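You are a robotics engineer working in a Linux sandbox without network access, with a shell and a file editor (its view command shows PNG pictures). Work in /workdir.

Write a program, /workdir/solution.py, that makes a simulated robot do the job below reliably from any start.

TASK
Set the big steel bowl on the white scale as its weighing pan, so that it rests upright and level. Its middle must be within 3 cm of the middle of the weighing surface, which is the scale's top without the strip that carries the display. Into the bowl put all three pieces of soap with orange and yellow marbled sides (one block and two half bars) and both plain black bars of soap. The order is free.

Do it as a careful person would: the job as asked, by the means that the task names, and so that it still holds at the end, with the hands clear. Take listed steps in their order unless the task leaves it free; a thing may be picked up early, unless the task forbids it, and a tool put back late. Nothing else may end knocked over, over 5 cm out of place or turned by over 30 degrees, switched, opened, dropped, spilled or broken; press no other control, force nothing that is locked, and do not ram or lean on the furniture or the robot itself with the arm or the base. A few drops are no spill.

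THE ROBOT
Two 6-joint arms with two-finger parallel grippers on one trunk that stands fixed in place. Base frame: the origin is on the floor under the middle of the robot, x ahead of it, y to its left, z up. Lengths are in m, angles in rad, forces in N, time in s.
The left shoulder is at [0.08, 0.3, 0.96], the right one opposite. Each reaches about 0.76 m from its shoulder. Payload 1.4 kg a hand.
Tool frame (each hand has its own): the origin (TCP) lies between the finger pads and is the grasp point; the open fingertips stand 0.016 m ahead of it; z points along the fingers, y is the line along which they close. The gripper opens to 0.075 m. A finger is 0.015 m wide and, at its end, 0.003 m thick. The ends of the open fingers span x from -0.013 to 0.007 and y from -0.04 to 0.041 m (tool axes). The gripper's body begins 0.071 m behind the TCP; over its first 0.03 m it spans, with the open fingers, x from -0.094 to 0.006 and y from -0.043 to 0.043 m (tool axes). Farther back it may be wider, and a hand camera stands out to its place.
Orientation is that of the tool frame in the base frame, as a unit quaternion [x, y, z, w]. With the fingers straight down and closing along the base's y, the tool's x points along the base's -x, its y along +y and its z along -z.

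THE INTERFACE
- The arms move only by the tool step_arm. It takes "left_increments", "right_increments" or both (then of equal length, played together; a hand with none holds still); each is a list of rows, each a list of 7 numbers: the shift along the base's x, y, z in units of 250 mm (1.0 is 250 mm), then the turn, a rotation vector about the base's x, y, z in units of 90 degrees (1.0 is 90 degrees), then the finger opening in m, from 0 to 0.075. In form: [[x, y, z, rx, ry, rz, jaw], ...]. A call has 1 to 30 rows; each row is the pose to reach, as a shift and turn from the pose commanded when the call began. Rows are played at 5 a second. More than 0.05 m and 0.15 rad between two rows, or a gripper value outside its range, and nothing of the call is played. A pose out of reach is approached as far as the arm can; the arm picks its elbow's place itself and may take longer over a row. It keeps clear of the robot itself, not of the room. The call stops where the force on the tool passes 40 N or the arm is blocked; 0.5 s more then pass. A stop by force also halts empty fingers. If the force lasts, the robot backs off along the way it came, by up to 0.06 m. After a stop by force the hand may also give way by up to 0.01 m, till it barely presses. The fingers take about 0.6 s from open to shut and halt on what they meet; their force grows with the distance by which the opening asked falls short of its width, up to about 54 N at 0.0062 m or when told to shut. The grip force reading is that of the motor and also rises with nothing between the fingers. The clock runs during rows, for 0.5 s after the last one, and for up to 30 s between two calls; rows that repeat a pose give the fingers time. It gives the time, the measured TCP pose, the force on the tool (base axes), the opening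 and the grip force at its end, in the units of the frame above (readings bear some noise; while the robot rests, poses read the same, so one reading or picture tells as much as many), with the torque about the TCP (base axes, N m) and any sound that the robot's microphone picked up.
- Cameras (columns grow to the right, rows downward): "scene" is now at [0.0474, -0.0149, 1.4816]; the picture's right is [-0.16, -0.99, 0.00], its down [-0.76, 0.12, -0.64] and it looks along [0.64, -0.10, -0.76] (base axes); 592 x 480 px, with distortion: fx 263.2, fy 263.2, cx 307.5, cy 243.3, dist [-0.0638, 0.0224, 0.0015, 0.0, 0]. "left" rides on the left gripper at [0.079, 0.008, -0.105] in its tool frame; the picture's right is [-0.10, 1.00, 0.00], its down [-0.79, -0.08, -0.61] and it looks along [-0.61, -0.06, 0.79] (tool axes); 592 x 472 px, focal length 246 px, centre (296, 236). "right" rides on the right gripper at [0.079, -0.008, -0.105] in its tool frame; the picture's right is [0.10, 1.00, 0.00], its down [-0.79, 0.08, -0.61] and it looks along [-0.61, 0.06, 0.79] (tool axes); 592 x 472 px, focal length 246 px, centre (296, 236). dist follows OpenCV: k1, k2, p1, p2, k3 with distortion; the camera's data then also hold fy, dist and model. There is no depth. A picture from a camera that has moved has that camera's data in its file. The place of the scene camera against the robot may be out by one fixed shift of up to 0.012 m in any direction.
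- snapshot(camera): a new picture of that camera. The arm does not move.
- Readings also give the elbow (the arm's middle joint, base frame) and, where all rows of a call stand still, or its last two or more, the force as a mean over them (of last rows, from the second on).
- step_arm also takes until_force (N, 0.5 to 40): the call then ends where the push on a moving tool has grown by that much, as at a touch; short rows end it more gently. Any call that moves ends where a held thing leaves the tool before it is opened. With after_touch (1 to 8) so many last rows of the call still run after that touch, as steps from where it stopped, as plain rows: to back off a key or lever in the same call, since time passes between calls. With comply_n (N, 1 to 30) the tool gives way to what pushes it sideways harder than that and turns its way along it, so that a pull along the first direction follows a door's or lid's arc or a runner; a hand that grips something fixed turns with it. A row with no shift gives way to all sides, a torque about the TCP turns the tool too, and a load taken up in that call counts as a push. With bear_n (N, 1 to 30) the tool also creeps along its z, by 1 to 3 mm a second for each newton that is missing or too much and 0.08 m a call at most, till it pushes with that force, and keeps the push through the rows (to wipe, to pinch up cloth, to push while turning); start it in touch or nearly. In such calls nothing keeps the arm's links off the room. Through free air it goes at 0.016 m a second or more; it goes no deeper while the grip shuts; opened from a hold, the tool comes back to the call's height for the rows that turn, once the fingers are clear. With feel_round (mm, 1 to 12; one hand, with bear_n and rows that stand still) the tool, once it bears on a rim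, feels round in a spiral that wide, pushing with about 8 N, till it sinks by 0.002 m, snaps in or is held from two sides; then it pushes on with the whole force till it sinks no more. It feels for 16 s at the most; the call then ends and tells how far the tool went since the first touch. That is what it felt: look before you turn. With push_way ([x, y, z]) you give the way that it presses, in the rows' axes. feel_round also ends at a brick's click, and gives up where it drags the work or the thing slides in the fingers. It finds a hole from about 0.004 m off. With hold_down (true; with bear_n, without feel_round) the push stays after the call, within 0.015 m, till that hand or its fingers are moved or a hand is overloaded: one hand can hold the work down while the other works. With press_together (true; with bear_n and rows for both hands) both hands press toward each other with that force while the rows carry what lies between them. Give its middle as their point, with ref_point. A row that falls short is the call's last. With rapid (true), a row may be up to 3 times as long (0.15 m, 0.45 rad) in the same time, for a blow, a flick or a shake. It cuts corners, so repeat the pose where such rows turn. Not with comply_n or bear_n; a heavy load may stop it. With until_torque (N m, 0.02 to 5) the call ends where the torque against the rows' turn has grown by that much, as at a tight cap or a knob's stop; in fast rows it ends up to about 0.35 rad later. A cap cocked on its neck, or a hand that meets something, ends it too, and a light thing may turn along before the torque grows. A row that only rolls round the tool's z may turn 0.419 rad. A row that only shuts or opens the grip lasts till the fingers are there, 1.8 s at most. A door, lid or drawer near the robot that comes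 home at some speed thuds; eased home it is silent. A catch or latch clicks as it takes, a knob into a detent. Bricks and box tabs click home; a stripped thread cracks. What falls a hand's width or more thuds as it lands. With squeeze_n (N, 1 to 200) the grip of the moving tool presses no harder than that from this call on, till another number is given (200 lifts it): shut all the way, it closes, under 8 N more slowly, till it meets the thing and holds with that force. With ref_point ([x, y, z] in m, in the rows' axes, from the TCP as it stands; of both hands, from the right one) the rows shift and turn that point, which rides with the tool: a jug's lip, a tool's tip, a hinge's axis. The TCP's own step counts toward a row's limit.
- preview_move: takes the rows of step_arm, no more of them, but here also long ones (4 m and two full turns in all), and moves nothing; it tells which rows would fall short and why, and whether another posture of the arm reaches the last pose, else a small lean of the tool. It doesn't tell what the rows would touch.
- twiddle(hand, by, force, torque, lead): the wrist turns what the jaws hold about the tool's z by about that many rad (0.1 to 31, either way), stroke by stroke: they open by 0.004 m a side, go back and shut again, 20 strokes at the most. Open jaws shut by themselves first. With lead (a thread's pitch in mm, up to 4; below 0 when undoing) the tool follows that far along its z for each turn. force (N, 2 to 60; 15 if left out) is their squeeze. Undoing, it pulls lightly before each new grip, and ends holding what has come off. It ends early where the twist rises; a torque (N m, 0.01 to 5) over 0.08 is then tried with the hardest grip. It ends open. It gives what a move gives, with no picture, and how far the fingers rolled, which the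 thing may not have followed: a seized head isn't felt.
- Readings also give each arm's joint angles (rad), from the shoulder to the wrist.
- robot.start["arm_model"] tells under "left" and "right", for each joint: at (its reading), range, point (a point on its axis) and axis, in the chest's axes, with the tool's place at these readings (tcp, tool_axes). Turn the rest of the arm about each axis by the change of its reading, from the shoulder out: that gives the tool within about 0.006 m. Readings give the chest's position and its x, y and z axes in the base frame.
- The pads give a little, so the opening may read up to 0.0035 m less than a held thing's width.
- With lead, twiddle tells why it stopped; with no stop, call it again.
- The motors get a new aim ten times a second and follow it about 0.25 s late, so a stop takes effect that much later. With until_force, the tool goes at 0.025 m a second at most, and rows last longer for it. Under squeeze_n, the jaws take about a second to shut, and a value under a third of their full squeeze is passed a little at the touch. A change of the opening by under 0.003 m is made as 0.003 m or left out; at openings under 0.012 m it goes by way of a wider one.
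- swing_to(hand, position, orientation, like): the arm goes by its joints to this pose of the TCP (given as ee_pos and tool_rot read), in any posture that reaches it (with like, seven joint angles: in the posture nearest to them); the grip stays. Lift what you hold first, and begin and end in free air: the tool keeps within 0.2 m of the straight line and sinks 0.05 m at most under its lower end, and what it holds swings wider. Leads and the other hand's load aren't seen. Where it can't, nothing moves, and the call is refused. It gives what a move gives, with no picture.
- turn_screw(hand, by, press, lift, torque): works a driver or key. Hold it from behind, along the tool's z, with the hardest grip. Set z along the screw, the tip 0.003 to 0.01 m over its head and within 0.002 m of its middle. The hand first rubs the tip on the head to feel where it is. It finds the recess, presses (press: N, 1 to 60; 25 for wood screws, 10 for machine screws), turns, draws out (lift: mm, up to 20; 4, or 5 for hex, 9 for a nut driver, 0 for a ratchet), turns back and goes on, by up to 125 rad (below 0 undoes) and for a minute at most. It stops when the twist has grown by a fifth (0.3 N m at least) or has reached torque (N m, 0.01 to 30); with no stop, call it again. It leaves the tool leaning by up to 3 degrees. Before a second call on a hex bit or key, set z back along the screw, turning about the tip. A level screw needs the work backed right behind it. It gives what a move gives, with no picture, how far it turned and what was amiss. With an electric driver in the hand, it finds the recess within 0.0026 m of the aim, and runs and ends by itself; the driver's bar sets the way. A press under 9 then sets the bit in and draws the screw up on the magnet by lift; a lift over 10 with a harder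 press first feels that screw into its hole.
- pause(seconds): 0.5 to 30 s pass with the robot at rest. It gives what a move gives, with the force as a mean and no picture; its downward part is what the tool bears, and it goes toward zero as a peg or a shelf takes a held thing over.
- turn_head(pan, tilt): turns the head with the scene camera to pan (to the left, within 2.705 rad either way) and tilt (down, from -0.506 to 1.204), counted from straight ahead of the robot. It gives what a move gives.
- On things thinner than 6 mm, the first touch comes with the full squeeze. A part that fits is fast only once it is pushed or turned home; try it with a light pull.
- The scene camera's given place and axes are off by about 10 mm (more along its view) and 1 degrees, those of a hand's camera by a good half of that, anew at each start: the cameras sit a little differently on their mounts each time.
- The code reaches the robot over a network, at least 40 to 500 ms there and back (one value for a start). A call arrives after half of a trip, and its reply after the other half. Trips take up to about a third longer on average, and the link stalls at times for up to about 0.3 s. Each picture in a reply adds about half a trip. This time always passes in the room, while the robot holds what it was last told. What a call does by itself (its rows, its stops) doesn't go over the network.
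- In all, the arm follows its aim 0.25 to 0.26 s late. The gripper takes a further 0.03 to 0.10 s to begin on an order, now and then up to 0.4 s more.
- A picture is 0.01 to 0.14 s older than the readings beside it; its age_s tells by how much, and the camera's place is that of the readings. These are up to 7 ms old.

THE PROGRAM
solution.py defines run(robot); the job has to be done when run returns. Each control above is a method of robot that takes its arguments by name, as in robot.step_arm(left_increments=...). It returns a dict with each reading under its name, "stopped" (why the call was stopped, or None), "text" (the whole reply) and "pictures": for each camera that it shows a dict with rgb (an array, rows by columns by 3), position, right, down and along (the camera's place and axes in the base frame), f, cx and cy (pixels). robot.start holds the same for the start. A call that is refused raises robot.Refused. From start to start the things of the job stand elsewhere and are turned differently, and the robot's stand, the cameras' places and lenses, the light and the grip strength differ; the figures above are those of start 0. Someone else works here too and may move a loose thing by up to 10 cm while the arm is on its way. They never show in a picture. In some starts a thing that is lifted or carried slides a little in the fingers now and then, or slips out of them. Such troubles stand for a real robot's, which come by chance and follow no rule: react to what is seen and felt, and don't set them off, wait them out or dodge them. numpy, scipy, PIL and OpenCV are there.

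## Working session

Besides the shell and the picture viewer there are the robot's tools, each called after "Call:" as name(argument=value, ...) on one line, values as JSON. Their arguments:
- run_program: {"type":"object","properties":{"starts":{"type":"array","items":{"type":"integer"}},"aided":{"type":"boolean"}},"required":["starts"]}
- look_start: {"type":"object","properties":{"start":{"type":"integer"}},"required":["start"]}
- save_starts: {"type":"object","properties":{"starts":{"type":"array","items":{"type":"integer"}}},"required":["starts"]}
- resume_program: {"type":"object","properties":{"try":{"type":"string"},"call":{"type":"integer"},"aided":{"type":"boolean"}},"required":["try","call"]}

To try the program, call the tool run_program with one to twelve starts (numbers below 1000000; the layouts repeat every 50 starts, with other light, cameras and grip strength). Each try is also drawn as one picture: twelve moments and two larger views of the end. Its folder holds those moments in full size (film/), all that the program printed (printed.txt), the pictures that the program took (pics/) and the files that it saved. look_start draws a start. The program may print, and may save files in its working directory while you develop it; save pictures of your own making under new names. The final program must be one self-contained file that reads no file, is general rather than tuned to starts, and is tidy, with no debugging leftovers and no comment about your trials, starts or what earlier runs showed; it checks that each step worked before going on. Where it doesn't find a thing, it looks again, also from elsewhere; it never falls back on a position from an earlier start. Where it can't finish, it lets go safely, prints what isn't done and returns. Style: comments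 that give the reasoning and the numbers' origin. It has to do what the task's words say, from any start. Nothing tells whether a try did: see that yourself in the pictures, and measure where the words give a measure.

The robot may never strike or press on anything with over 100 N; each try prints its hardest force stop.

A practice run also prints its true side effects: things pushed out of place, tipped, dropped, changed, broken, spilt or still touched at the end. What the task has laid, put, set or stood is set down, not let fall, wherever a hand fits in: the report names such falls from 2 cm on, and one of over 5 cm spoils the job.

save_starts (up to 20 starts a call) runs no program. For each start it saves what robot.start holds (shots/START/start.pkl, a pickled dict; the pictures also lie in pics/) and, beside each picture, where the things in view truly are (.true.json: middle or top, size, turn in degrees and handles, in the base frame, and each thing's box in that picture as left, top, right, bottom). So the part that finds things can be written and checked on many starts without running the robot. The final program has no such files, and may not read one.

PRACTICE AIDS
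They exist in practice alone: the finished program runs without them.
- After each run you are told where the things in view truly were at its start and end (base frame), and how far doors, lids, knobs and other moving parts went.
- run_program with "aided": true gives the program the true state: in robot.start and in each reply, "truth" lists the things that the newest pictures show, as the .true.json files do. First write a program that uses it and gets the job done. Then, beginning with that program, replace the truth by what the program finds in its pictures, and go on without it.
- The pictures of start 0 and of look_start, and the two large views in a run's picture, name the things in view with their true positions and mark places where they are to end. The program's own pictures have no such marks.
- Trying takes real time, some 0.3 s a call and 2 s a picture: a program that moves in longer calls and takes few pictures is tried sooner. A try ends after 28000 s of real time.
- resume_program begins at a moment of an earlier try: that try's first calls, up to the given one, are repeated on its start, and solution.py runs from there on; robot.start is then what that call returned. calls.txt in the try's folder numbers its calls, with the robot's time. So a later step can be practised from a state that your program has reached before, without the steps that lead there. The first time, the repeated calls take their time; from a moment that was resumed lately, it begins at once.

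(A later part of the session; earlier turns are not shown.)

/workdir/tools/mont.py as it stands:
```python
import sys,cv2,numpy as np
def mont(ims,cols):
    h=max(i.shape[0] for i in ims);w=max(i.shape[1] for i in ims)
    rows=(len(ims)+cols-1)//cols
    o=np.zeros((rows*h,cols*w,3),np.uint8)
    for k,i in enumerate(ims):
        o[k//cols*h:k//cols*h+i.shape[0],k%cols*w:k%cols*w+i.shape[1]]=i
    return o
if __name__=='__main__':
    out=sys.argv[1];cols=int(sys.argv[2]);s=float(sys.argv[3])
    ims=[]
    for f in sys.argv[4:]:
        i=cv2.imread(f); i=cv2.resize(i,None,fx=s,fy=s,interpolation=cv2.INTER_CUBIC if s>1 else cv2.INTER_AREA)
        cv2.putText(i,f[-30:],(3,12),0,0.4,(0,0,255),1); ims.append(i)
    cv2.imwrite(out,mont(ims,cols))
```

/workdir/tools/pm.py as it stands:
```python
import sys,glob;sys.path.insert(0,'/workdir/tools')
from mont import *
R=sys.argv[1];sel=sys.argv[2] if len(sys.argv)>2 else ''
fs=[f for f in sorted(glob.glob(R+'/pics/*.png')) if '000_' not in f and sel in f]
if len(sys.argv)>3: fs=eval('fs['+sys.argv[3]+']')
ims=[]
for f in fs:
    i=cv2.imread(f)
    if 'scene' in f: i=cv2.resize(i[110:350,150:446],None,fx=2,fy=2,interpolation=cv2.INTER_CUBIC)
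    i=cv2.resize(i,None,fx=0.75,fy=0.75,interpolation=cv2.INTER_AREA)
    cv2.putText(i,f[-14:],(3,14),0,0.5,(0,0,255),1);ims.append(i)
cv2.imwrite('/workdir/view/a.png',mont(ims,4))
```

Call:
run_program(starts=[5], aided=true)

```text
start 5: the program ran to its end; ended at 120 s after 95 calls; force stops 0; side effects: honey soap was dropped, not set down; marbled soap half bar was let fall 6 cm into its place; picture: runs/008_start5/film.png
truly, at the start (base frame, m): steel mixing bowl middle [0.54, -0.31, 0.922], turned -90.0 degrees; kitchen scale pan top [0.512, -0.08, 0.878], turned 90.0 degrees; marbled soap half bar middle [0.446, 0.21, 0.916], turned -90.0 degrees; marbled soap half bar middle [0.445, 0.209, 0.879], turned -90.0 degrees; marbled soap bar middle [0.453, 0.327, 0.904], turned 93.0 degrees; tar soap bar middle [0.49, 0.067, 0.9], turned -90.0 degrees; tar soap bar middle [0.486, 0.061, 0.873], turned -90.0 degrees; clay soap bar middle [0.508, 0.364, 0.893], turned -90.0 degrees; plain soap bar middle [0.527, 0.241, 0.873], turned -90.0 degrees; plain soap bar middle [0.527, 0.24, 0.9], turned -90.0 degrees; clay soap bar middle [0.53, 0.364, 0.893], turned -90.0 degrees; plain soap bar middle [0.529, 0.223, 0.929], turned -90.0 degrees; rose soap bar middle [0.552, 0.365, 0.893], turned -90.0 degrees; rose soap bar middle [0.572, 0.364, 0.892], turned -90.0 degrees; sage soap bar middle [0.595, 0.26, 0.893], turned -90.0 degrees; rose soap bar middle [0.595, 0.364, 0.892], turned -90.0 degrees
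truly, at the end (base frame, m): steel mixing bowl middle [0.5, -0.084, 0.94], turned -95.0 degrees; marbled soap half bar middle [0.51, -0.088, 0.9], turned -13.0 degrees; marbled soap half bar middle [0.544, -0.107, 0.947], turned -1.0 degrees; marbled soap bar middle [0.471, -0.057, 0.934], turned 42.0 degrees; tar soap bar middle [0.49, 0.067, 0.9], turned -90.0 degrees; tar soap bar middle [0.486, 0.061, 0.873], turned -90.0 degrees; clay soap bar middle [0.508, 0.364, 0.893], turned -90.0 degrees; clay soap bar middle [0.53, 0.364, 0.893], turned -90.0 degrees; rose soap bar middle [0.552, 0.365, 0.893], turned -90.0 degrees; rose soap bar middle [0.572, 0.364, 0.892], turned -90.0 degrees; rose soap bar middle [0.595, 0.364, 0.892], turned -90.0 degrees; plain soap bar middle [0.529, 0.223, 0.929], turned -90.0 degrees; plain soap bar middle [0.527, 0.24, 0.9], turned -90.0 degrees; plain soap bar middle [0.527, 0.241, 0.873], turned -90.0 degrees; rose soap bar middle [0.621, 0.365, 0.893], turned -90.0 degrees
truly, parts that move: press ram slides from 0 (shut) to 38 (open) mm: -0 at the start, -0 to -0 on the way, -0 at the end; press lever turns from 0 (shut) to 90 (open) degrees: -0 at the start, -0 to -0 on the way, -0 at the end; kitchen scale tare button slides from 0 (shut) to 2 (open) mm: -0 at the start, -0 to -0 on the way, -0 at the end
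, -0.083, 0.9], -11.0, 1, [0.88, 0.92]), ('marbled soap half bar', [0.445, 0.209, 0.879], -90.0, 0, [0.86, 0.899]), ('marbled soap bar', [0.469, -0.053, 0.934], 42.0, 96, [0.895, 0.972])]
['left hand out of reach, approached as far as the arm can: row 9 (row 9: joint 4 at its end (1 is at the shoulder); short by 0.02 m and 0.122 rad)'] None {'az': np.float64(-0.25833501491310223), 'q2': np.float64(0.5245463070455219), 'q3': np.float64(0.9544140267981355), 'q4': np.float64(1.6749627649701844), 'yaw': np.float64(-0.1996246105127566), 'roll': np.float64(1.6328998341392467), 'spare': np.float64(0.032553676048713176)}
  reached [-0.1  1.1  2. ]
  reached [ 0.9 -0.4  0.2]
103.7 left [0.4403 0.2103 0.8752] err [ 0.9 -1.1  9.4] [-0.3 -0.7 -0.3] F [3.3, -1.0, 2.8] T [0.0, 0.06, -0.03] w 0.0214 52.6  ['left_mean force: [3.16, -0.37, 2.53]', 'right_mean force: [0.78, -0.26, 0.44]']
["left hand out of reach, approached as far as the arm can: row 11 (row 11: the arm can't take that pose from this posture; short by 0.021 m and 0.087 rad)"] None {'az': np.float64(-0.7064766282009752), 'q2': np.float64(0.9439727543242246), 'q3': np.float64(0.2401710078601731), 'q4': np.float64(1.257459225553437), 'yaw': np.float64(0.004172341376981695), 'roll': np.float64(-0.004953627224551539), 'spare': np.float64(-0.03294396959379786)}
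  reached [ 0.4 -0.2  0.7]
   truth [('steel mixing bowl', [0.5, -0.084, 0.94], -95.0, 0, [0.878, 1.003])]
   truth [('marbled soap half bar', [0.51, -0.088, 0.9], -13.0, 1, [0.88, 0.92]), ('marbled soap half bar', [0.508, -0.084, 1.005], -18.0, 31, [0.962, 1.049]), ('marbled soap bar', [0.472, -0.058, 0.934], 40.0, 96, [0.895, 0.972])]
113.0 left [ 0.5051 -0.0818  1.013 ] err [ 1.8  0.9 -0.3] [-0.3 -0.6  0.5] F [-1.7, 2.1, 0.3] T [-0.06, 0.0, -0.06] w 0.0496 0.0  ['left_mean force: [-1.55, 2.19, 0.02]', 'right_mean force: [0.59, -0.47, 0.48]']
   truth [('steel mixing bowl', [0.5, -0.084, 0.94], -95.0, 0, [0.878, 1.003])]
   truth [('marbled soap half bar', [0.51, -0.088, 0.9], -13.0, 1, [0.88, 0.92]), ('marbled soap half bar', [0.544, -0.107, 0.947], -1.0, 36, [0.901, 0.994]), ('marbled soap bar', [0.471, -0.057, 0.934], 42.0, 95, [0.896, 0.971])]
   truth [('steel mixing bowl', [0.5, -0.084, 0.94], -95.0, 0, [0.878, 1.003])]
   truth [('marbled soap half bar', [0.51, -0.088, 0.9], -13.0, 1, [0.88, 0.92]), ('marbled soap half bar', [0.544, -0.107, 0.947], -1.0, 36, [0.901, 0.994]), ('marbled soap bar', [0.471, -0.057, 0.934], 42.0, 95, [0.896, 0.971])]
```

```bash
cd /workdir; R=$(ls -d runs/*/ | tail -1); grep -v truth $R/printed.txt | cut -c1-170; grep truth $R/printed.txt | sed 's/marbled soap//g;s/steel mixing//g' | head -8;  python3 tools/pm.py $R
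```

```text
0.0663 1.27 every row is in reach
0.0573 1.19 every row is in reach
0.0481 1.11 every row is in reach
0.0435 1.07 every row is in reach
0.039 1.02 every row is in reach
0.0344 0.97 every row is in reach
0.0298 0.92 every row is in reach
0.0251 0.87 every row is in reach
0.0205 0.81 every row is in reach
0.0113 0.66 every row is in reach
['left hand out of reach, approached as far as the arm can: row 18 (row 18: joint 4 at its end (1 is at the shoulder); short by 0.025 m and 0.14 rad)'] None {'az': np.flo
  reached [-0.5  0.3 -0.2]
  reached [-1.9  0.8 -3.7]
41.8 left [0.4395 0.2106 0.9204] err [-1.1  0.1 -6. ] [ 0.1  0.5 -0. ] F [-3.1, 0.5, -0.1] T [0.09, -0.07, 0.01] w 0.0227 53.7  ['left_mean force: [-3.64, 0.93, -0.5]', '
  reached [-0.7 -0.4 -2.2]
    [ 1.2  0.  -2.9] 0.9949 [5.3, -4.8, 1.5]
    [ 0.5 -0.2 -5.7] 0.9892 [5.4, -4.7, 1.7]
    [ 0.7  1.4 -5.6] 0.9836 [1.7, -1.6, -0.1]
    [-0.2 -0.4 -5.1] 0.9785 [4.8, -5.8, 1.8]
    [ 1.2 -0.6 -5.5] 0.973 [8.4, -7.8, 2.4]
    [-0.4  0.4 -6. ] 0.967 [7.1, -5.2, 1.7]
    [-0.2  0.  -4.7] 0.9623 [4.0, -4.1, 1.2]
    [ 1.6 -1.2 -3.3] 0.959 [4.2, -4.0, 1.6]
    [ 1.6 -1.6 -2.9] 0.9561 [5.5, -4.8, 2.1]
59.5 left [ 0.4512 -0.0269  0.9511] err [ 2.6 -7.7 -0.2] [-0.8 -1.  -0.1] F [3.0, -3.4, 0.5] T [-0.09, -0.08, 0.03] w 0.0447 0.0  ['left_mean force: [3.68, -3.99, 0.92]',
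['left hand out of reach, approached as far as the arm can: row 11 (row 11: joint 4 at its end (1 is at the shoulder); short by 0.009 m and 0.017 rad)'] None {'az': np.fl
  reached [0.8 1.1 3.2]
  reached [-0.6  0.6 -1.8]
72.0 left [0.4487 0.3244 0.9279] err [-1.   3.1  2.4] [-0.  -0.5 -0.5] F [0.5, -0.2, 0.6] T [0.06, -0.01, -0.01] w 0.043 52.7  ['left_mean force: [0.97, 0.08, 0.28]', 'ri
["left hand out of reach, approached as far as the arm can: row 11 (row 11: the arm can't take that pose from this posture; short by 0.01 m and 0.017 rad)"] None {'az': n
  reached [-1.   0.1  4.5]
    [ -0.7   0.  -13.4] 1.0211 [5.8, -4.5, 1.2]
    [  0.   -0.1 -10. ] 1.0111 [9.0, -8.0, 4.0]
    [-0.3 -0.2 -7.4] 1.0037 [7.0, -4.7, 1.5]
    [ 0.3 -0.3 -6.3] 0.9974 [7.5, -6.7, 1.4]
    [-0.9  0.6 -5.4] 0.992 [5.8, -5.3, 1.0]
    [ 0.3 -0.4 -4. ] 0.988 [7.0, -4.9, 1.4]
    [ 0.7 -0.2 -0.5] 0.9875 [8.1, -5.8, 3.2]
    [ 2.5 -2.5 -1. ] 0.9865 [5.9, -5.3, 3.9]
    [ 2.6 -1.1 -0.8] 0.9857 [3.9, -3.6, 4.4]
    [-1.4 -0.3 -0.3] 0.9854 [4.5, -2.5, 4.5]
    [ 0.7  0.5 -0.7] 0.9847 [-1.6, 0.2, 2.6]
92.0 left [ 0.471  -0.0531  0.9706] err [ 2.7 -0.9 14.6] [-1.7 -2.1  0.3] F [0.7, -1.0, 1.3] T [0.04, 0.04, 0.01] w 0.0651 0.0  ['left_mean force: [1.25, -1.17, 0.96]', '
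['left hand out of reach, approached as far as the arm can: row 9 (row 9: joint 4 at its end (1 is at the shoulder); short by 0.02 m and 0.122 rad)'] None {'az': np.float
  reached [-0.1  1.1  2. ]
  reached [ 0.9 -0.4  0.2]
103.7 left [0.4403 0.2103 0.8752] err [ 0.9 -1.1  9.4] [-0.3 -0.7 -0.3] F [3.3, -1.0, 2.8] T [0.0, 0.06, -0.03] w 0.0214 52.6  ['left_mean force: [3.16, -0.37, 2.53]', 'r
["left hand out of reach, approached as far as the arm can: row 11 (row 11: the arm can't take that pose from this posture; short by 0.021 m and 0.087 rad)"] None {'az': 
  reached [ 0.4 -0.2  0.7]
113.0 left [ 0.5051 -0.0818  1.013 ] err [ 1.8  0.9 -0.3] [-0.3 -0.6  0.5] F [-1.7, 2.1, 0.3] T [-0.06, 0.0, -0.06] w 0.0496 0.0  ['left_mean force: [-1.55, 2.19, 0.02]',
   truth [(' bowl', [0.499, -0.079, 0.941], -93.0, 0, [0.878, 1.003])]
   truth [(' half bar', [0.453, -0.04, 0.956], -18.0, 30, [0.913, 0.999]), (' half bar', [0.445, 0.209, 0.879], -90.0, 0, [0.86, 0.899]), (' bar', [0.453, 0.327, 0.904], 93.0, 0, [0.86, 0.949])]
   truth [(' bowl', [0.499, -0.079, 0.94], -93.0, 0, [0.878, 1.003])]
   truth [(' half bar', [0.506, -0.08, 0.9], -11.0, 1, [0.88, 0.92]), (' half bar', [0.445, 0.209, 0.879], -90.0, 0, [0.86, 0.899]), (' bar', [0.453, 0.327, 0.904], 93.0, 0, [0.86, 0.949])]
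   truth [(' bowl', [0.499, -0.079, 0.94], -93.0, 0, [0.878, 1.003])]
   truth [(' half bar', [0.509, -0.083, 0.9], -11.0, 1, [0.88, 0.92]), (' half bar', [0.445, 0.209, 0.879], -90.0, 0, [0.86, 0.899]), (' bar', [0.484, -0.066, 0.965], 111.0, 27, [0.91, 1.021])]
   truth [(' bowl', [0.499, -0.079, 0.94], -92.0, 0, [0.878, 1.003])]
   truth [(' half bar', [0.509, -0.083, 0.9], -11.0, 1, [0.88, 0.92]), (' half bar', [0.445, 0.209, 0.879], -90.0, 0, [0.86, 0.899]), (' bar', [0.469, -0.053, 0.934], 42.0, 96, [0.895, 0.972])]
```

View /workdir/view/a.png

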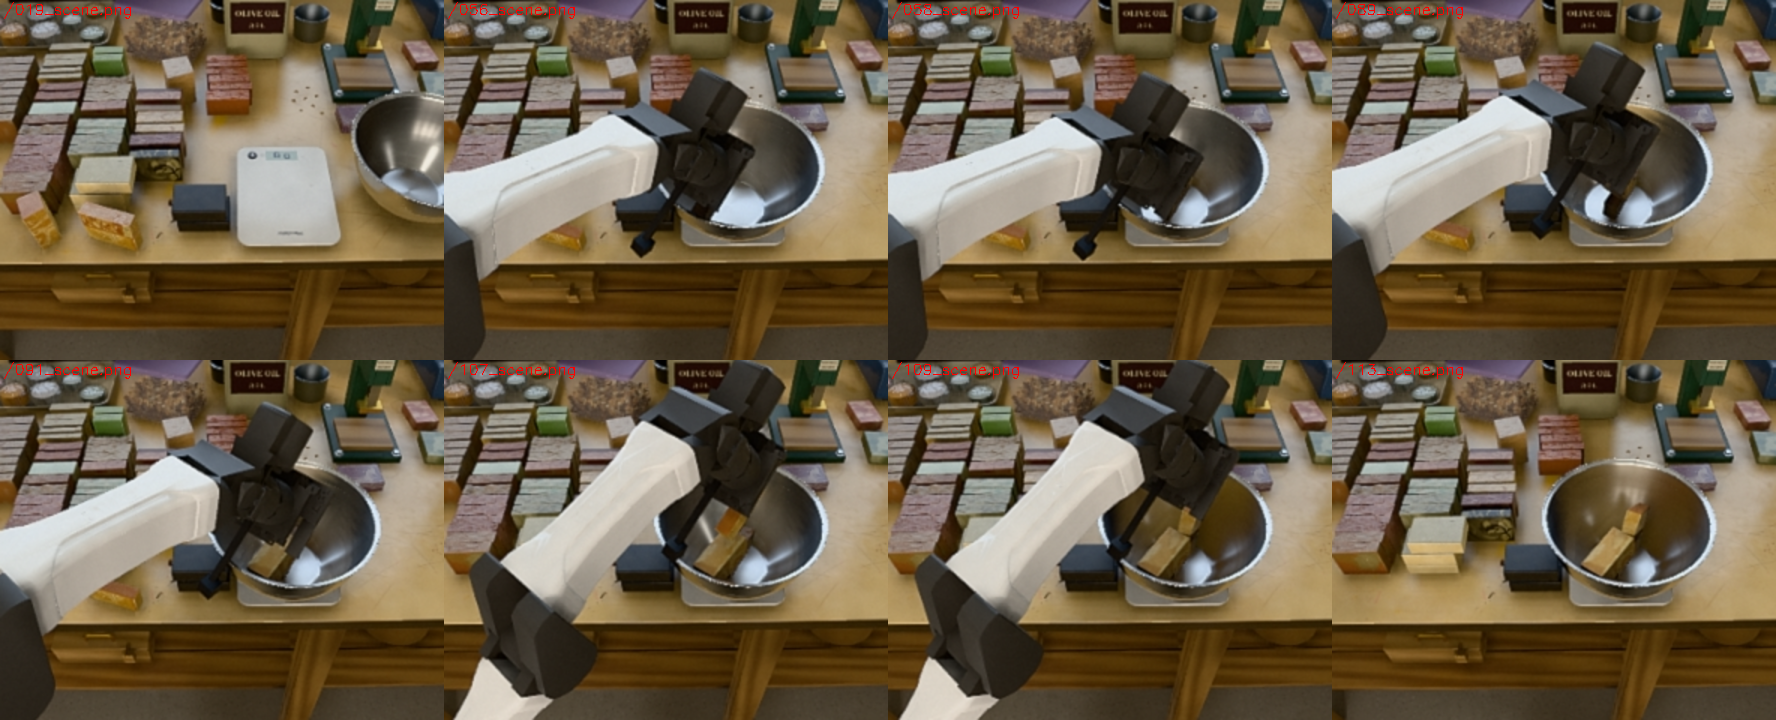

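```bash
cd /workdir; ls; ls tools exp runs; cat tools/ana.py; cat tools/explib.py
```

```text
exp
pics
runs
shots
solution.py
start0
tools
view
exp:
e1.py
e2.py
e3.py
e4.py

runs:
003_start3
004_start3
005_start0
006_start0
007_start1
007_start15
007_start5
008_start5

tools:
ana.py
explib.py
kin.py
mk.sh
mont.py
pm.py
pnp.py
vis.py
import numpy as np
from scipy.spatial.transform import Rotation as Rot
def rv(v): return Rot.from_rotvec(v).as_matrix()
SIDE={'left':1,'right':-1}
def ik(h,p,R):
    p=np.asarray(p);x,z=R[...,0],R[...,2]
    W=p-0.1663*z-0.044*x-[0.06,0.3*SIDE[h],0.96]
    az=np.arctan2(W[...,1],W[...,0]);c,s=np.cos(az),np.sin(az)
    zr=z[...,0]*c+z[...,1]*s;zt=-z[...,0]*s+z[...,1]*c
    pit=np.arctan2(-z[...,2],zr);yaw=np.arcsin(np.clip(zt,-1,1))
    r=np.hypot(W[...,0],W[...,1])-0.02-0.074*np.cos(pit);hh=W[...,2]+0.074*np.sin(pit)
    d=np.hypot(r,hh);a,b=0.264,np.hypot(.245,.06)
    bend=np.arccos(np.clip((d*d-a*a-b*b)/(2*a*b),-1,1))
    q2=np.arctan2(r,hh)-np.arctan2(b*np.sin(bend),a+b*np.cos(bend));q3=bend+np.arctan2(.06,.245)
    q4=pit-(q2+q3-np.pi/2)
    dn=np.stack([-np.sin(pit)*c,-np.sin(pit)*s,-np.cos(pit)],-1)
    roll=np.arctan2((np.cross(dn,x)*z).sum(-1),(dn*x).sum(-1))
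    return dict(az=az,q2=q2,q3=q3,q4=q4,yaw=yaw,roll=roll,spare=a+b-d)
def ok(h,p,R,sp=0.008):
    k=ik(h,p,R);return (k['spare']>sp)&(abs(k['q4'])<1.48)&(abs(k['yaw'])<1.4)&(abs(k['roll'])<1.98)
def hand(w):
    P=[]
    for s in(1,-1):
        for t in np.linspace(0,1,6):
            z=0.014-t*0.076
            for x in(0.005-0.003*t,-0.009-0.08*t,-0.002-0.04*t):
                P+= [[x,s*(w/2),z],[x,s*(w/2+0.003+0.017*t*t),z]]
    for x in np.linspace(-0.094,0.006,5):
        for y in(-.043,0,.043):
            for z in(-.071,-.1):P.append([x,y,z])
    nb=len(P)
    for t in np.linspace(0,1,8):
        for d in ([0,0.006,0],[0,-0.006,0],[0,0,0.006]):P.append(np.array([-0.015,0,-0.125])*(1-t)+t*np.array([0.085,0,-0.113])+d)
    for d in np.vstack([np.eye(3),-np.eye(3)])*0.02: P.append(np.array([0.085,0,-0.113])+d)
    for z in(-.12,-.15,-.18):
        for a in np.arange(8)*np.pi/4:P.append([-0.044+.03*np.cos(a),.03*np.sin(a),z])
    return np.array(P)
PH=np.array([0.007,0.012,0.025,0.05,0.075,0.1,0.125]);PR=np.array([0.045,0.055,0.072,0.093,0.106,0.113,0.115])
def bowl_d(P,c):
    r=np.hypot(P[...,0]-c[0],P[...,1]-c[1]);z=P[...,2]-c[2]
    prof=np.c_[np.r_[0,PR+0.006],np.r_[0.001,PH-0.006*np.linspace(1,1,7)]]
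    best=np.full(r.shape,9.)
    for a,b in zip(prof[:-1],prof[1:]):
        e=b-a;t=np.clip(((r-a[0])*e[0]+(z-a[1])*e[1])/(e@e),0,1);best=np.minimum(best,np.hypot(r-a[0]-t*e[0],z-a[1]-t*e[1]))
    return best-0.007
def floor(r): return np.interp(r,np.r_[0,PR,0.116],np.r_[0.007,PH,1])
def fk(h,q):
    az,q2,q3,q4,yaw,roll=q
    pit=q2+q3+q4-np.pi/2;e=q2+q3-np.arctan2(.06,.245);b=np.hypot(.245,.06)
    r=0.02+.264*np.sin(q2)+b*np.sin(e)+.074*np.cos(pit);z=.264*np.cos(q2)+b*np.cos(e)-.074*np.sin(pit)
    R=rv([0,0,az])@rv([0,pit,0])@rv([0,0,yaw])@np.array([[0,0,1.],[0,1,0],[-1,0,0]])@rv([0,0,roll])
    return np.array([.06+r*np.cos(az),.3*SIDE[h]+r*np.sin(az),.96+z])+.1663*R[:,2]+.044*R[:,0],R
def qof(h,p,R):
    k=ik(h,np.array(p,float),R);return np.array([k[n] for n in('az','q2','q3','q4','yaw','roll')])
import numpy as np, pickle
from scipy.spatial.transform import Rotation as Rot
np.set_printoptions(precision=4,suppress=True,linewidth=200)
def rv(v): return Rot.from_rotvec(v).as_matrix()
def lg(R): return Rot.from_matrix(R).as_rotvec()
DOWN=np.diag([-1.,1,-1])
def ori(yaw,tilt,roll=0): return rv([0,0,yaw])@rv([0,-tilt,0])@DOWN@rv([0,0,roll])
class X:
    def __init__(s,robot):
        s.r=robot;s.last=robot.start;s.log=[robot.start]
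        s.cmd={h:list(s.pose(h)) for h in('left','right')}
        s.jaw={h:min(0.075,s.last[h+'_gripper_width']) for h in s.cmd}
        s.k={h:Kin(robot.start['arm_model'][h]) for h in s.cmd} if 'arm_model' in robot.start else None
    def pose(s,h): return np.array(s.last[h+'_ee_pos']),Rot.from_quat(s.last[h+'_tool_rot']).as_matrix()
    def go(s,h,p=None,R=None,jaw=None,step=0.035,hold=0,quiet=False,**kw):
        p0,R0=s.cmd[h]; p=p0 if p is None else np.array(p,float); R=R0 if R is None else R
        if jaw is not None:s.jaw[h]=jaw
        n=int(min(30-hold,np.ceil(max(1,np.linalg.norm(p-p0)/step,np.linalg.norm(lg(R@R0.T))/(step*3.4)))))
        d=(p-p0)/0.25;r=lg(R@R0.T)/(np.pi/2)
        rows=[list(d*k/n)+list(r*k/n)+[s.jaw[h]] for k in list(range(1,n+1))+[n]*hold]
        a=s.r.step_arm(**{h+'_increments':rows},**kw); s.last=a; s.cmd[h]=[p,R]
        a['cmd']=(h,p,R);s.log.append(a)
        pm,Rm=s.pose(h)
        extra=[l for l in a['text'].split('\n') if not any(k in l for k in('ee_pos','tool_rot','ft_force','wrist_torque','gripper_width','grasp_force','joint angles','elbow','chest','head pan','joints allow','time:'))]
        if not quiet: print(f"{a['time']:.1f}",h,p,'err',np.round((pm-p)*1000,1),np.round(np.degrees(lg(Rm@R.T)),1),'F',a[h+'_ft_force'],'T',a[h+'_wrist_torque'],'w',a[h+'_gripper_width'],a[h+'_grasp_force'],a['stopped'] or '',extra or '')
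        if a['stopped'] or 'out of reach' in a['text']: s.cmd[h]=[pm,Rm]
        return a
    def snap(s,c):
        a=s.r.snapshot(camera=c);a['state']=s.last;s.log.append(a);return a
    def head(s,pan,tilt): s.last=s.r.turn_head(pan=pan,tilt=tilt)
    def save(s): pickle.dump(s.log,open('log.pkl','wb'))
def T(a,name): return [o for o in a['truth'] if name in o['name']]
def frame(y,z):
    z=np.array(z,float);z/=np.linalg.norm(z);y=np.array(y,float);y-=z*(y@z);y/=np.linalg.norm(y);return np.c_[np.cross(y,z),y,z]
def rise(x):
    for h in('left','right'):
        p=x.cmd[h][0];x.go(h,[p[0]-0.04,p[1],1.02],ori(0,0.3),quiet=True);x.go(h,[p[0]-0.03,p[1],1.12],ori(0,0.7),quiet=True)
def show(x,names=('bowl',),cam='scene'):
    a=x.snap(cam)
    for n in names: print('   truth',[(o['name'],o.get('centre'),o['yaw'],o.get('tilt'),o.get('foot_top_z')) for o in T(a,n)])
    return a
def jgo(x,h,p,R,jaw=None,quiet=True,hold=1):
    p0,R0=x.cmd[h];qa,qb=qof(h,p0,R0),qof(h,p,R)
    if jaw is not None:x.jaw[h]=jaw
    for n in range(1,29):
        P=[fk(h,qa+(qb-qa)*k/n) for k in range(n+1)]
        if all(np.linalg.norm(a[0]-b[0])<0.04 and np.linalg.norm(lg(a[1]@b[1].T))<0.14 for a,b in zip(P,P[1:])):break
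    rows=[list((a-p0)/.25)+list(lg(b@R0.T)/(np.pi/2))+[x.jaw[h]] for a,b in P[1:]+[P[-1]]*hold]
    a=x.r.step_arm(**{h+'_increments':rows});x.last=a;x.cmd[h]=list(P[-1]);a['cmd']=(h,*P[-1]);x.log.append(a)
    if 'out of reach' in a['text'] or a['stopped']:
        print([l for l in a['text'].split('\n') if 'out of reach' in l],a['stopped'],ik(h,np.array(p),R));x.cmd[h]=list(x.pose(h))
def bowl_to_scale(x,b,pan):
    az=np.radians(-100); n=np.array([np.cos(az),np.sin(az),0]); lean=np.radians(12)
    up=np.array([0,0,1.]); wall=up*np.cos(lean)+n*np.sin(lean); nor=n*np.cos(lean)-up*np.sin(lean)
    R=frame(-nor,-wall)@rv([0,-0.75,0]);rim=np.r_[b[:2],0.985]+n*0.122;g=rim-wall*0.025;d=np.r_[pan[:2]-b[:2],0]
    jgo(x,'right',rim+wall*0.06,R,jaw=0.06);q=dict(quiet=True)
    x.go('right',g,step=0.02,**q);x.go('right',jaw=0,hold=4,**q);x.go('right',g+up*0.06,step=0.02,**q);x.go('right',g+up*0.06+d,step=0.02,**q)
    x.go('right',g+up*0.015+d,step=0.01,**q);x.go('right',jaw=0.045,hold=4,**q);x.go('right',g+up*0.018+d+wall*0.09,step=0.02,**q)
    jgo(x,'right',[0.25,-0.5,1.12],ori(-0.7,0.6))
def reach(x,h,p,R,n=3):
    for k in range(n):
        pm,Rm=x.pose(h);e=p-pm
        if k and np.linalg.norm(e)<0.002:break
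        x.go(h,x.cmd[h][0]+e*(1 if k==0 else .8),R,step=0.02,quiet=True)
    print('  reached',(x.pose(h)[0]-p)*1000)
def feel(x,h,n,d=0.006):
    for k in range(n):
        z=x.pose(h)[0];a=x.go(h,x.cmd[h][0]-[0,0,d],quiet=True);print('   ',np.round((x.pose(h)[0]-z)*1000,1),round(x.pose(h)[0][2],4),a[h+'_ft_force'])
```

```bash
cd /workdir; cat tools/vis.py tools/pnp.py tools/pm.py tools/mont.py tools/mk.sh; cat exp/e4.py; ls runs/008_start5 runs/008_start5/film; cat runs/008_start5/calls.txt | head -120
```

```text
import numpy as np, cv2, pickle, sys
sys.path.insert(0,'/workdir/tools')
from mont import mont
from kin import *
np.set_printoptions(precision=4,suppress=True,linewidth=200)
def proj(c,P):
    R=np.array([c['right'],c['down'],c['along']]);q=(np.atleast_2d(P)-c['position'])@R.T
    x,y=q[:,0]/q[:,2],q[:,1]/q[:,2]
    if 'dist' in c:
        k1,k2,p1,p2,k3=c['dist'];r2=x*x+y*y;g=1+k1*r2+k2*r2**2+k3*r2**3
        x,y=x*g+2*p1*x*y+p2*(r2+2*x*x),y*g+p1*(r2+2*y*y)+2*p2*x*y
    return np.c_[c['cx']+c['f']*x,c['cy']+c.get('fy',c['f'])*y]
E12=[(a,b) for a in range(8) for b in range(a+1,8) if bin(a^b).count('1')==1]
SG=np.array([[(k>>2&1)*2-1,(k>>1&1)*2-1,(k&1)*2-1] for k in range(8)])
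def wire(im,c,P,edges,col,s=1,off=(0,0)):
    u=((proj(c,P)-off+0.5)*s-0.5)*16
    for a,b in edges: cv2.line(im,tuple(map(int,u[a])),tuple(map(int,u[b])),col,1,cv2.LINE_AA,4)
from vis import *
from scipy.ndimage import map_coordinates
from scipy.optimize import least_squares
def box_samples(c,size,yaw,eye,step=0.004,top_only=False):
    R=rv([0,0,yaw]);V=(SG*np.array(size)/2)@R.T+c;e=R.T@(eye-c);P=[];D=[]
    for a,b in E12:
        ax=[k for k in range(3) if SG[a][k]==SG[b][k]]
        if not any(SG[a][k]*e[k]>size[k]/2 for k in ax):continue
        if top_only and not(SG[a][2]>0 and SG[b][2]>0):continue
        L=np.linalg.norm(V[b]-V[a]);m=0.022/L if top_only else 0.08
        t=np.linspace(m,1-m,max(3,int(L/step)))[:,None];P.append(V[a]+t*(V[b]-V[a]));D.append((V[b]-V[a])/L+0*t)
    return np.vstack(P),np.vstack(D)
def hidden(P,eye,boxes):
    h=np.zeros(len(P),bool)
    for c,size,yaw in boxes:
        R=rv([0,0,yaw]);o=R.T@(eye-c);d=(P-eye)@R+1e-12;s=np.array(size)/2-0.0015
        t1,t2=(-s-o)/d,(s-o)/d;lo=np.minimum(t1,t2).max(1);hi=np.maximum(t1,t2).min(1);h|=(lo<hi)&(lo<0.999)&(hi>0)
    return h
def tensor(rgb,s=0.8):
    a=cv2.GaussianBlur(np.sqrt(rgb.astype(np.float32)/255),(0,0),s)
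    gx=cv2.Sobel(a,cv2.CV_32F,1,0)/8;gy=cv2.Sobel(a,cv2.CV_32F,0,1)/8
    return (gx*gx).sum(2),(gx*gy).sum(2),(gy*gy).sum(2)
def omaps(S,K=12):
    out=[]
    for k in range(K):
        a=2*np.pi*k/K;r=np.sqrt(np.maximum(0,(S[0]-S[2])*np.cos(a)+2*S[1]*np.sin(a)-0.7*(S[0]+S[2])))
        out.append(r/(r+0.008))
    return np.array(out)
GM=np.ones((472,592),np.uint8);cv2.fillPoly(GM,[np.array([[238,192],[65,355],[120,471],[500,471],[535,365],[378,195],[355,215],[355,335],[255,335],[255,215]])],0)
def moved(c,x,piv):
    R=rv(x[:3]);d=dict(c)
    for k in('right','down','along'):d[k]=R@c[k]
    d['position']=piv+R@(c['position']-piv)+x[3:6];return d
def pnp(c,P,D,piv,mask=GM,rng=7):
    S=tensor(c['rgb']);O=omaps(S)*mask
    def look(d):
        z=(P-d['position'])@d['along'];u=proj(d,P);t=proj(d,P+D*1e-4)-u;n=np.c_[-t[:,1],t[:,0]]/np.linalg.norm(t,axis=1)[:,None]
        ok=(z>0.03)&(u[:,0]>3)&(u[:,0]<588)&(u[:,1]>3)&(u[:,1]<468);return u,n,ok
    Ob=np.array([cv2.GaussianBlur(cv2.dilate(o,np.ones((5,5))),(0,0),2) for o in O]);cand=[]
    g=np.radians(np.arange(-rng,rng+.1,1.5))
    for rz in g:
        d=moved(c,np.r_[c['along']*rz,0,0,0],c['position']);
        for rx in g:
            for ry in g:
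                x=np.r_[c['along']*rz+c['right']*rx+c['down']*ry,0,0,0];u,n,ok=look(moved(c,x,piv));k=np.round(np.arctan2(n[:,1],n[:,0])/np.pi*12).astype(int)%12
                cand.append((Ob[k[ok],u[ok,1].astype(int),u[ok,0].astype(int)].sum(),x))
    cand.sort(key=lambda a:-a[0]);res=[]
    for _,x in cand[:60:4]:
        for W in(14,10,7,5,3,2,2):
            u,n,ok=look(moved(c,x,piv));ok[ok]&=mask[u[ok,1].astype(int),u[ok,0].astype(int)]>0;u,n=u[ok],n[ok];s=np.arange(-W,W+.1,.5)
            q=u[:,None]+s[None,:,None]*n[:,None];v=[map_coordinates(a,[q[...,1],q[...,0]],order=1) for a in S]
            e=np.sqrt(np.maximum(0,(v[0]-v[2])*(n[:,:1]**2-n[:,1:]**2)+4*v[1]*n[:,:1]*n[:,1:]-0.7*(v[0]+v[2])));e=e/(e+0.02)
            j=np.argmax(e*np.exp(-.5*(s/W)**2),1);w=e[np.arange(len(j)),j];tg=u+s[j][:,None]*n
            f=lambda y:np.r_[np.sqrt(w)*((proj(moved(c,y,piv),P[ok])-tg)*n).sum(1),y[:3]/.1,y[3:]/.012]
            x=least_squares(f,x,loss='cauchy',f_scale=W/4,x_scale=[.05]*3+[.01]*3,max_nfev=6).x
        res.append(((w*(abs(s[j])<1.2)).sum(),ok.sum(),x))
    return max(res,key=lambda a:a[0])
def world(things,eye):
    pan=np.array([o for o in things if 'pan' in o['name']][0]['top']);o=np.r_[pan[:2],0]
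    B=[(o+[.018,0,.869],[.22,.17,.018],0),(o+[-.026,.141,.8735],[.058,.088,.027],0),(o+[-.022,.147,.9005],[.06,.089,.027],0),(o+[.017,.303,.929],[.06,.09,.027],0),(o+[.067,.229,.893],[.022,.088,.066],0)]
    S=[box_samples(*b,eye,top_only=(i==0),step=0.006 if i==0 else 0.004) for i,b in enumerate(B)]
    P=np.vstack([s[0] for s in S]);D=np.vstack([s[1] for s in S])
    y=np.arange(-.3,.6,.008);P=np.vstack([P,o+np.c_[0*y+EDGE,y,0*y+.86]]);D=np.vstack([D,np.tile([0,1,0],(len(y),1))])
    h=hidden(P,eye,B+[(o+[-.066,.29,.898],[.024,.089,.075],-.33)]);return P[~h],D[~h]
EDGE=-0.122
import sys,glob;sys.path.insert(0,'/workdir/tools')
from mont import *
R=sys.argv[1];sel=sys.argv[2] if len(sys.argv)>2 else ''
fs=[f for f in sorted(glob.glob(R+'/pics/*.png')) if '000_' not in f and sel in f]
if len(sys.argv)>3: fs=eval('fs['+sys.argv[3]+']')
ims=[]
for f in fs:
    i=cv2.imread(f)
    if 'scene' in f: i=cv2.resize(i[110:350,150:446],None,fx=2,fy=2,interpolation=cv2.INTER_CUBIC)
    i=cv2.resize(i,None,fx=0.75,fy=0.75,interpolation=cv2.INTER_AREA)
    cv2.putText(i,f[-14:],(3,14),0,0.5,(0,0,255),1);ims.append(i)
cv2.imwrite('/workdir/view/a.png',mont(ims,4))
import sys,cv2,numpy as np
def mont(ims,cols):
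    h=max(i.shape[0] for i in ims);w=max(i.shape[1] for i in ims)
    rows=(len(ims)+cols-1)//cols
    o=np.zeros((rows*h,cols*w,3),np.uint8)
    for k,i in enumerate(ims):
        o[k//cols*h:k//cols*h+i.shape[0],k%cols*w:k%cols*w+i.shape[1]]=i
    return o
if __name__=='__main__':
    out=sys.argv[1];cols=int(sys.argv[2]);s=float(sys.argv[3])
    ims=[]
    for f in sys.argv[4:]:
        i=cv2.imread(f); i=cv2.resize(i,None,fx=s,fy=s,interpolation=cv2.INTER_CUBIC if s>1 else cv2.INTER_AREA)
        cv2.putText(i,f[-30:],(3,12),0,0.4,(0,0,255),1); ims.append(i)
    cv2.imwrite(out,mont(ims,cols))
#!/bin/bash
cat /workdir/tools/kin.py /workdir/tools/ana.py /workdir/tools/explib.py $1 > /workdir/solution.py
def run(robot):
    x=X(robot); rise(x); x.head(0,0.9)
    p0,R0=x.cmd['left']
    for sp_x in (0.60,0.61,0.62,0.625,0.63,0.635,0.64,0.645,0.65,0.66):
        p=np.array([sp_x+.03,0.3,0.95]);R=ori(0,0.8)
        t=robot.preview_move(left_increments=[list((p-p0)/.25)+list(lg(R@R0.T)/(np.pi/2))+[.075]])['text'];k=ik('left',p,R);print(round(k['spare'],4),round(k['q3'],2),t[:130])
    jgo(x,'left',[0.25,0.5,1.1],ori(0.7,0.6))
    a=x.snap('scene'); pan=np.array(T(a,'pan')[0]['top']);b=np.array(T(a,'bowl')[0]['centre'])
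    bowl_to_scale(x,b,pan)
    up=np.array([0,0,1.]);o=np.r_[pan[:2],0]-[.006,0,0]
    N=('bowl','marb')
    # top half bar: laid on the near wall
    R=ori(-1.57-.32,0.2);g=o+[-.066,.29,.918]
    jgo(x,'left',g+up*.09,R,jaw=0.05);reach(x,'left',g+up*.03,R);reach(x,'left',g,R);x.go('left',jaw=0,hold=3)
    x.go('left',g+up*.14,quiet=True);R=ori(-.7,.65);c=o+[-.055,.045,0];jgo(x,'left',c+up*1.07,R);reach(x,'left',c+up*1.0,R)
    feel(x,'left',9);show(x,N);x.go('left',jaw=0.045,hold=5);show(x,N);x.go('left',c+up*1.08,quiet=True)
    # block: set upright-ish on the wall
    R=ori(np.radians(121-90)-1.57,0.3);g=o+[-.059,.407,.932]
    jgo(x,'left',g+up*.11,R,jaw=0.07);reach(x,'left',g+up*.04,R);reach(x,'left',g,R);x.go('left',jaw=0,hold=3)
    x.go('left',g+up*.15,quiet=True);R=ori(-.7,.7);c=o+[-.035,.03,0];jgo(x,'left',c+up*1.11,R);reach(x,'left',c+up*1.03,R)
    feel(x,'left',11);show(x,N);x.go('left',jaw=0.065,hold=5);show(x,N);x.go('left',c+up*1.08,quiet=True)
    # lower half bar: let go 3.5 cm over the pile
    R=ori(-1.57-.32,0.2);g=o+[-.066,.29,.885]
    jgo(x,'left',g+up*.14,R,jaw=0.05);reach(x,'left',g+up*.04,R);reach(x,'left',g,R);x.go('left',jaw=0,hold=3)
    x.go('left',g+up*.18,quiet=True);R=ori(-.7,.7);c=o+[-.0,.0,0];jgo(x,'left',c+up*1.07,R);reach(x,'left',c+up*1.01,R)
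    show(x,N);x.go('left',jaw=0.05,hold=5);show(x,N);x.go('left',c+up*1.08,quiet=True);jgo(x,'left',[0.25,0.5,1.1],ori(0.7,0.6));show(x,N)
    x.save()
runs/008_start5:
calls.txt
film
film.png
log.pkl
pics
printed.txt
solution.py

runs/008_start5/film:
00_0s.png
01_11s.png
02_24s.png
03_37s.png
04_54s.png
05_60s.png
06_78s.png
07_88s.png
08_98s.png
09_110s.png
10_120s.png
11_120s.png
1 1.6 s step_arm
2 3.1 s step_arm
3 4.7 s step_arm
4 6.2 s step_arm
5 7.5 s turn_head
6 7.6 s preview_move
7 7.8 s preview_move
8 8.0 s preview_move
9 8.1 s preview_move
10 8.3 s preview_move
11 8.4 s preview_move
12 8.7 s preview_move
13 8.9 s preview_move
14 9.0 s preview_move
15 9.2 s preview_move
16 11.2 s step_arm
17 11.4 s snapshot
18 14.1 s step_arm
19 15.8 s step_arm
20 18.3 s step_arm
21 19.6 s step_arm
22 22.6 s step_arm
23 24.3 s step_arm
24 26.2 s step_arm
25 27.8 s step_arm
26 31.1 s step_arm
27 35.4 s step_arm
28 37.1 s step_arm
29 38.2 s step_arm
30 39.1 s step_arm
31 39.9 s step_arm
32 41.8 s step_arm
33 43.1 s step_arm
34 46.2 s step_arm
35 47.7 s step_arm
36 48.6 s step_arm
37 49.4 s step_arm
38 50.3 s step_arm
39 51.1 s step_arm
40 52.0 s step_arm
41 52.9 s step_arm
42 53.7 s step_arm
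43 54.6 s step_arm
44 55.5 s step_arm
45 56.3 s step_arm
46 57.2 s step_arm
47 57.4 s snapshot
48 59.5 s step_arm
49 59.6 s snapshot
50 61.2 s step_arm
51 64.0 s step_arm
52 65.5 s step_arm
53 66.4 s step_arm
54 67.3 s step_arm
55 68.5 s step_arm
56 69.4 s step_arm
57 70.3 s step_arm
58 72.0 s step_arm
59 73.4 s step_arm
60 76.3 s step_arm
61 77.8 s step_arm
62 78.6 s step_arm
63 79.5 s step_arm
64 80.4 s step_arm
65 81.4 s step_arm
66 82.3 s step_arm
67 83.2 s step_arm
68 84.0 s step_arm
69 84.9 s step_arm
70 85.8 s step_arm
71 86.7 s step_arm
72 87.5 s step_arm
73 88.4 s step_arm
74 89.2 s step_arm
75 89.4 s snapshot
76 92.0 s step_arm
77 92.1 s snapshot
78 93.7 s step_arm
79 96.1 s step_arm
80 98.2 s step_arm
81 99.1 s step_arm
82 99.9 s step_arm
83 101.2 s step_arm
84 102.1 s step_arm
85 103.7 s step_arm
86 105.4 s step_arm
87 108.4 s step_arm
88 109.9 s step_arm
89 110.7 s step_arm
90 110.9 s snapshot
91 113.0 s step_arm
92 113.2 s snapshot
93 114.1 s step_arm
94 119.8 s step_arm
95 119.9 s snapshot
```

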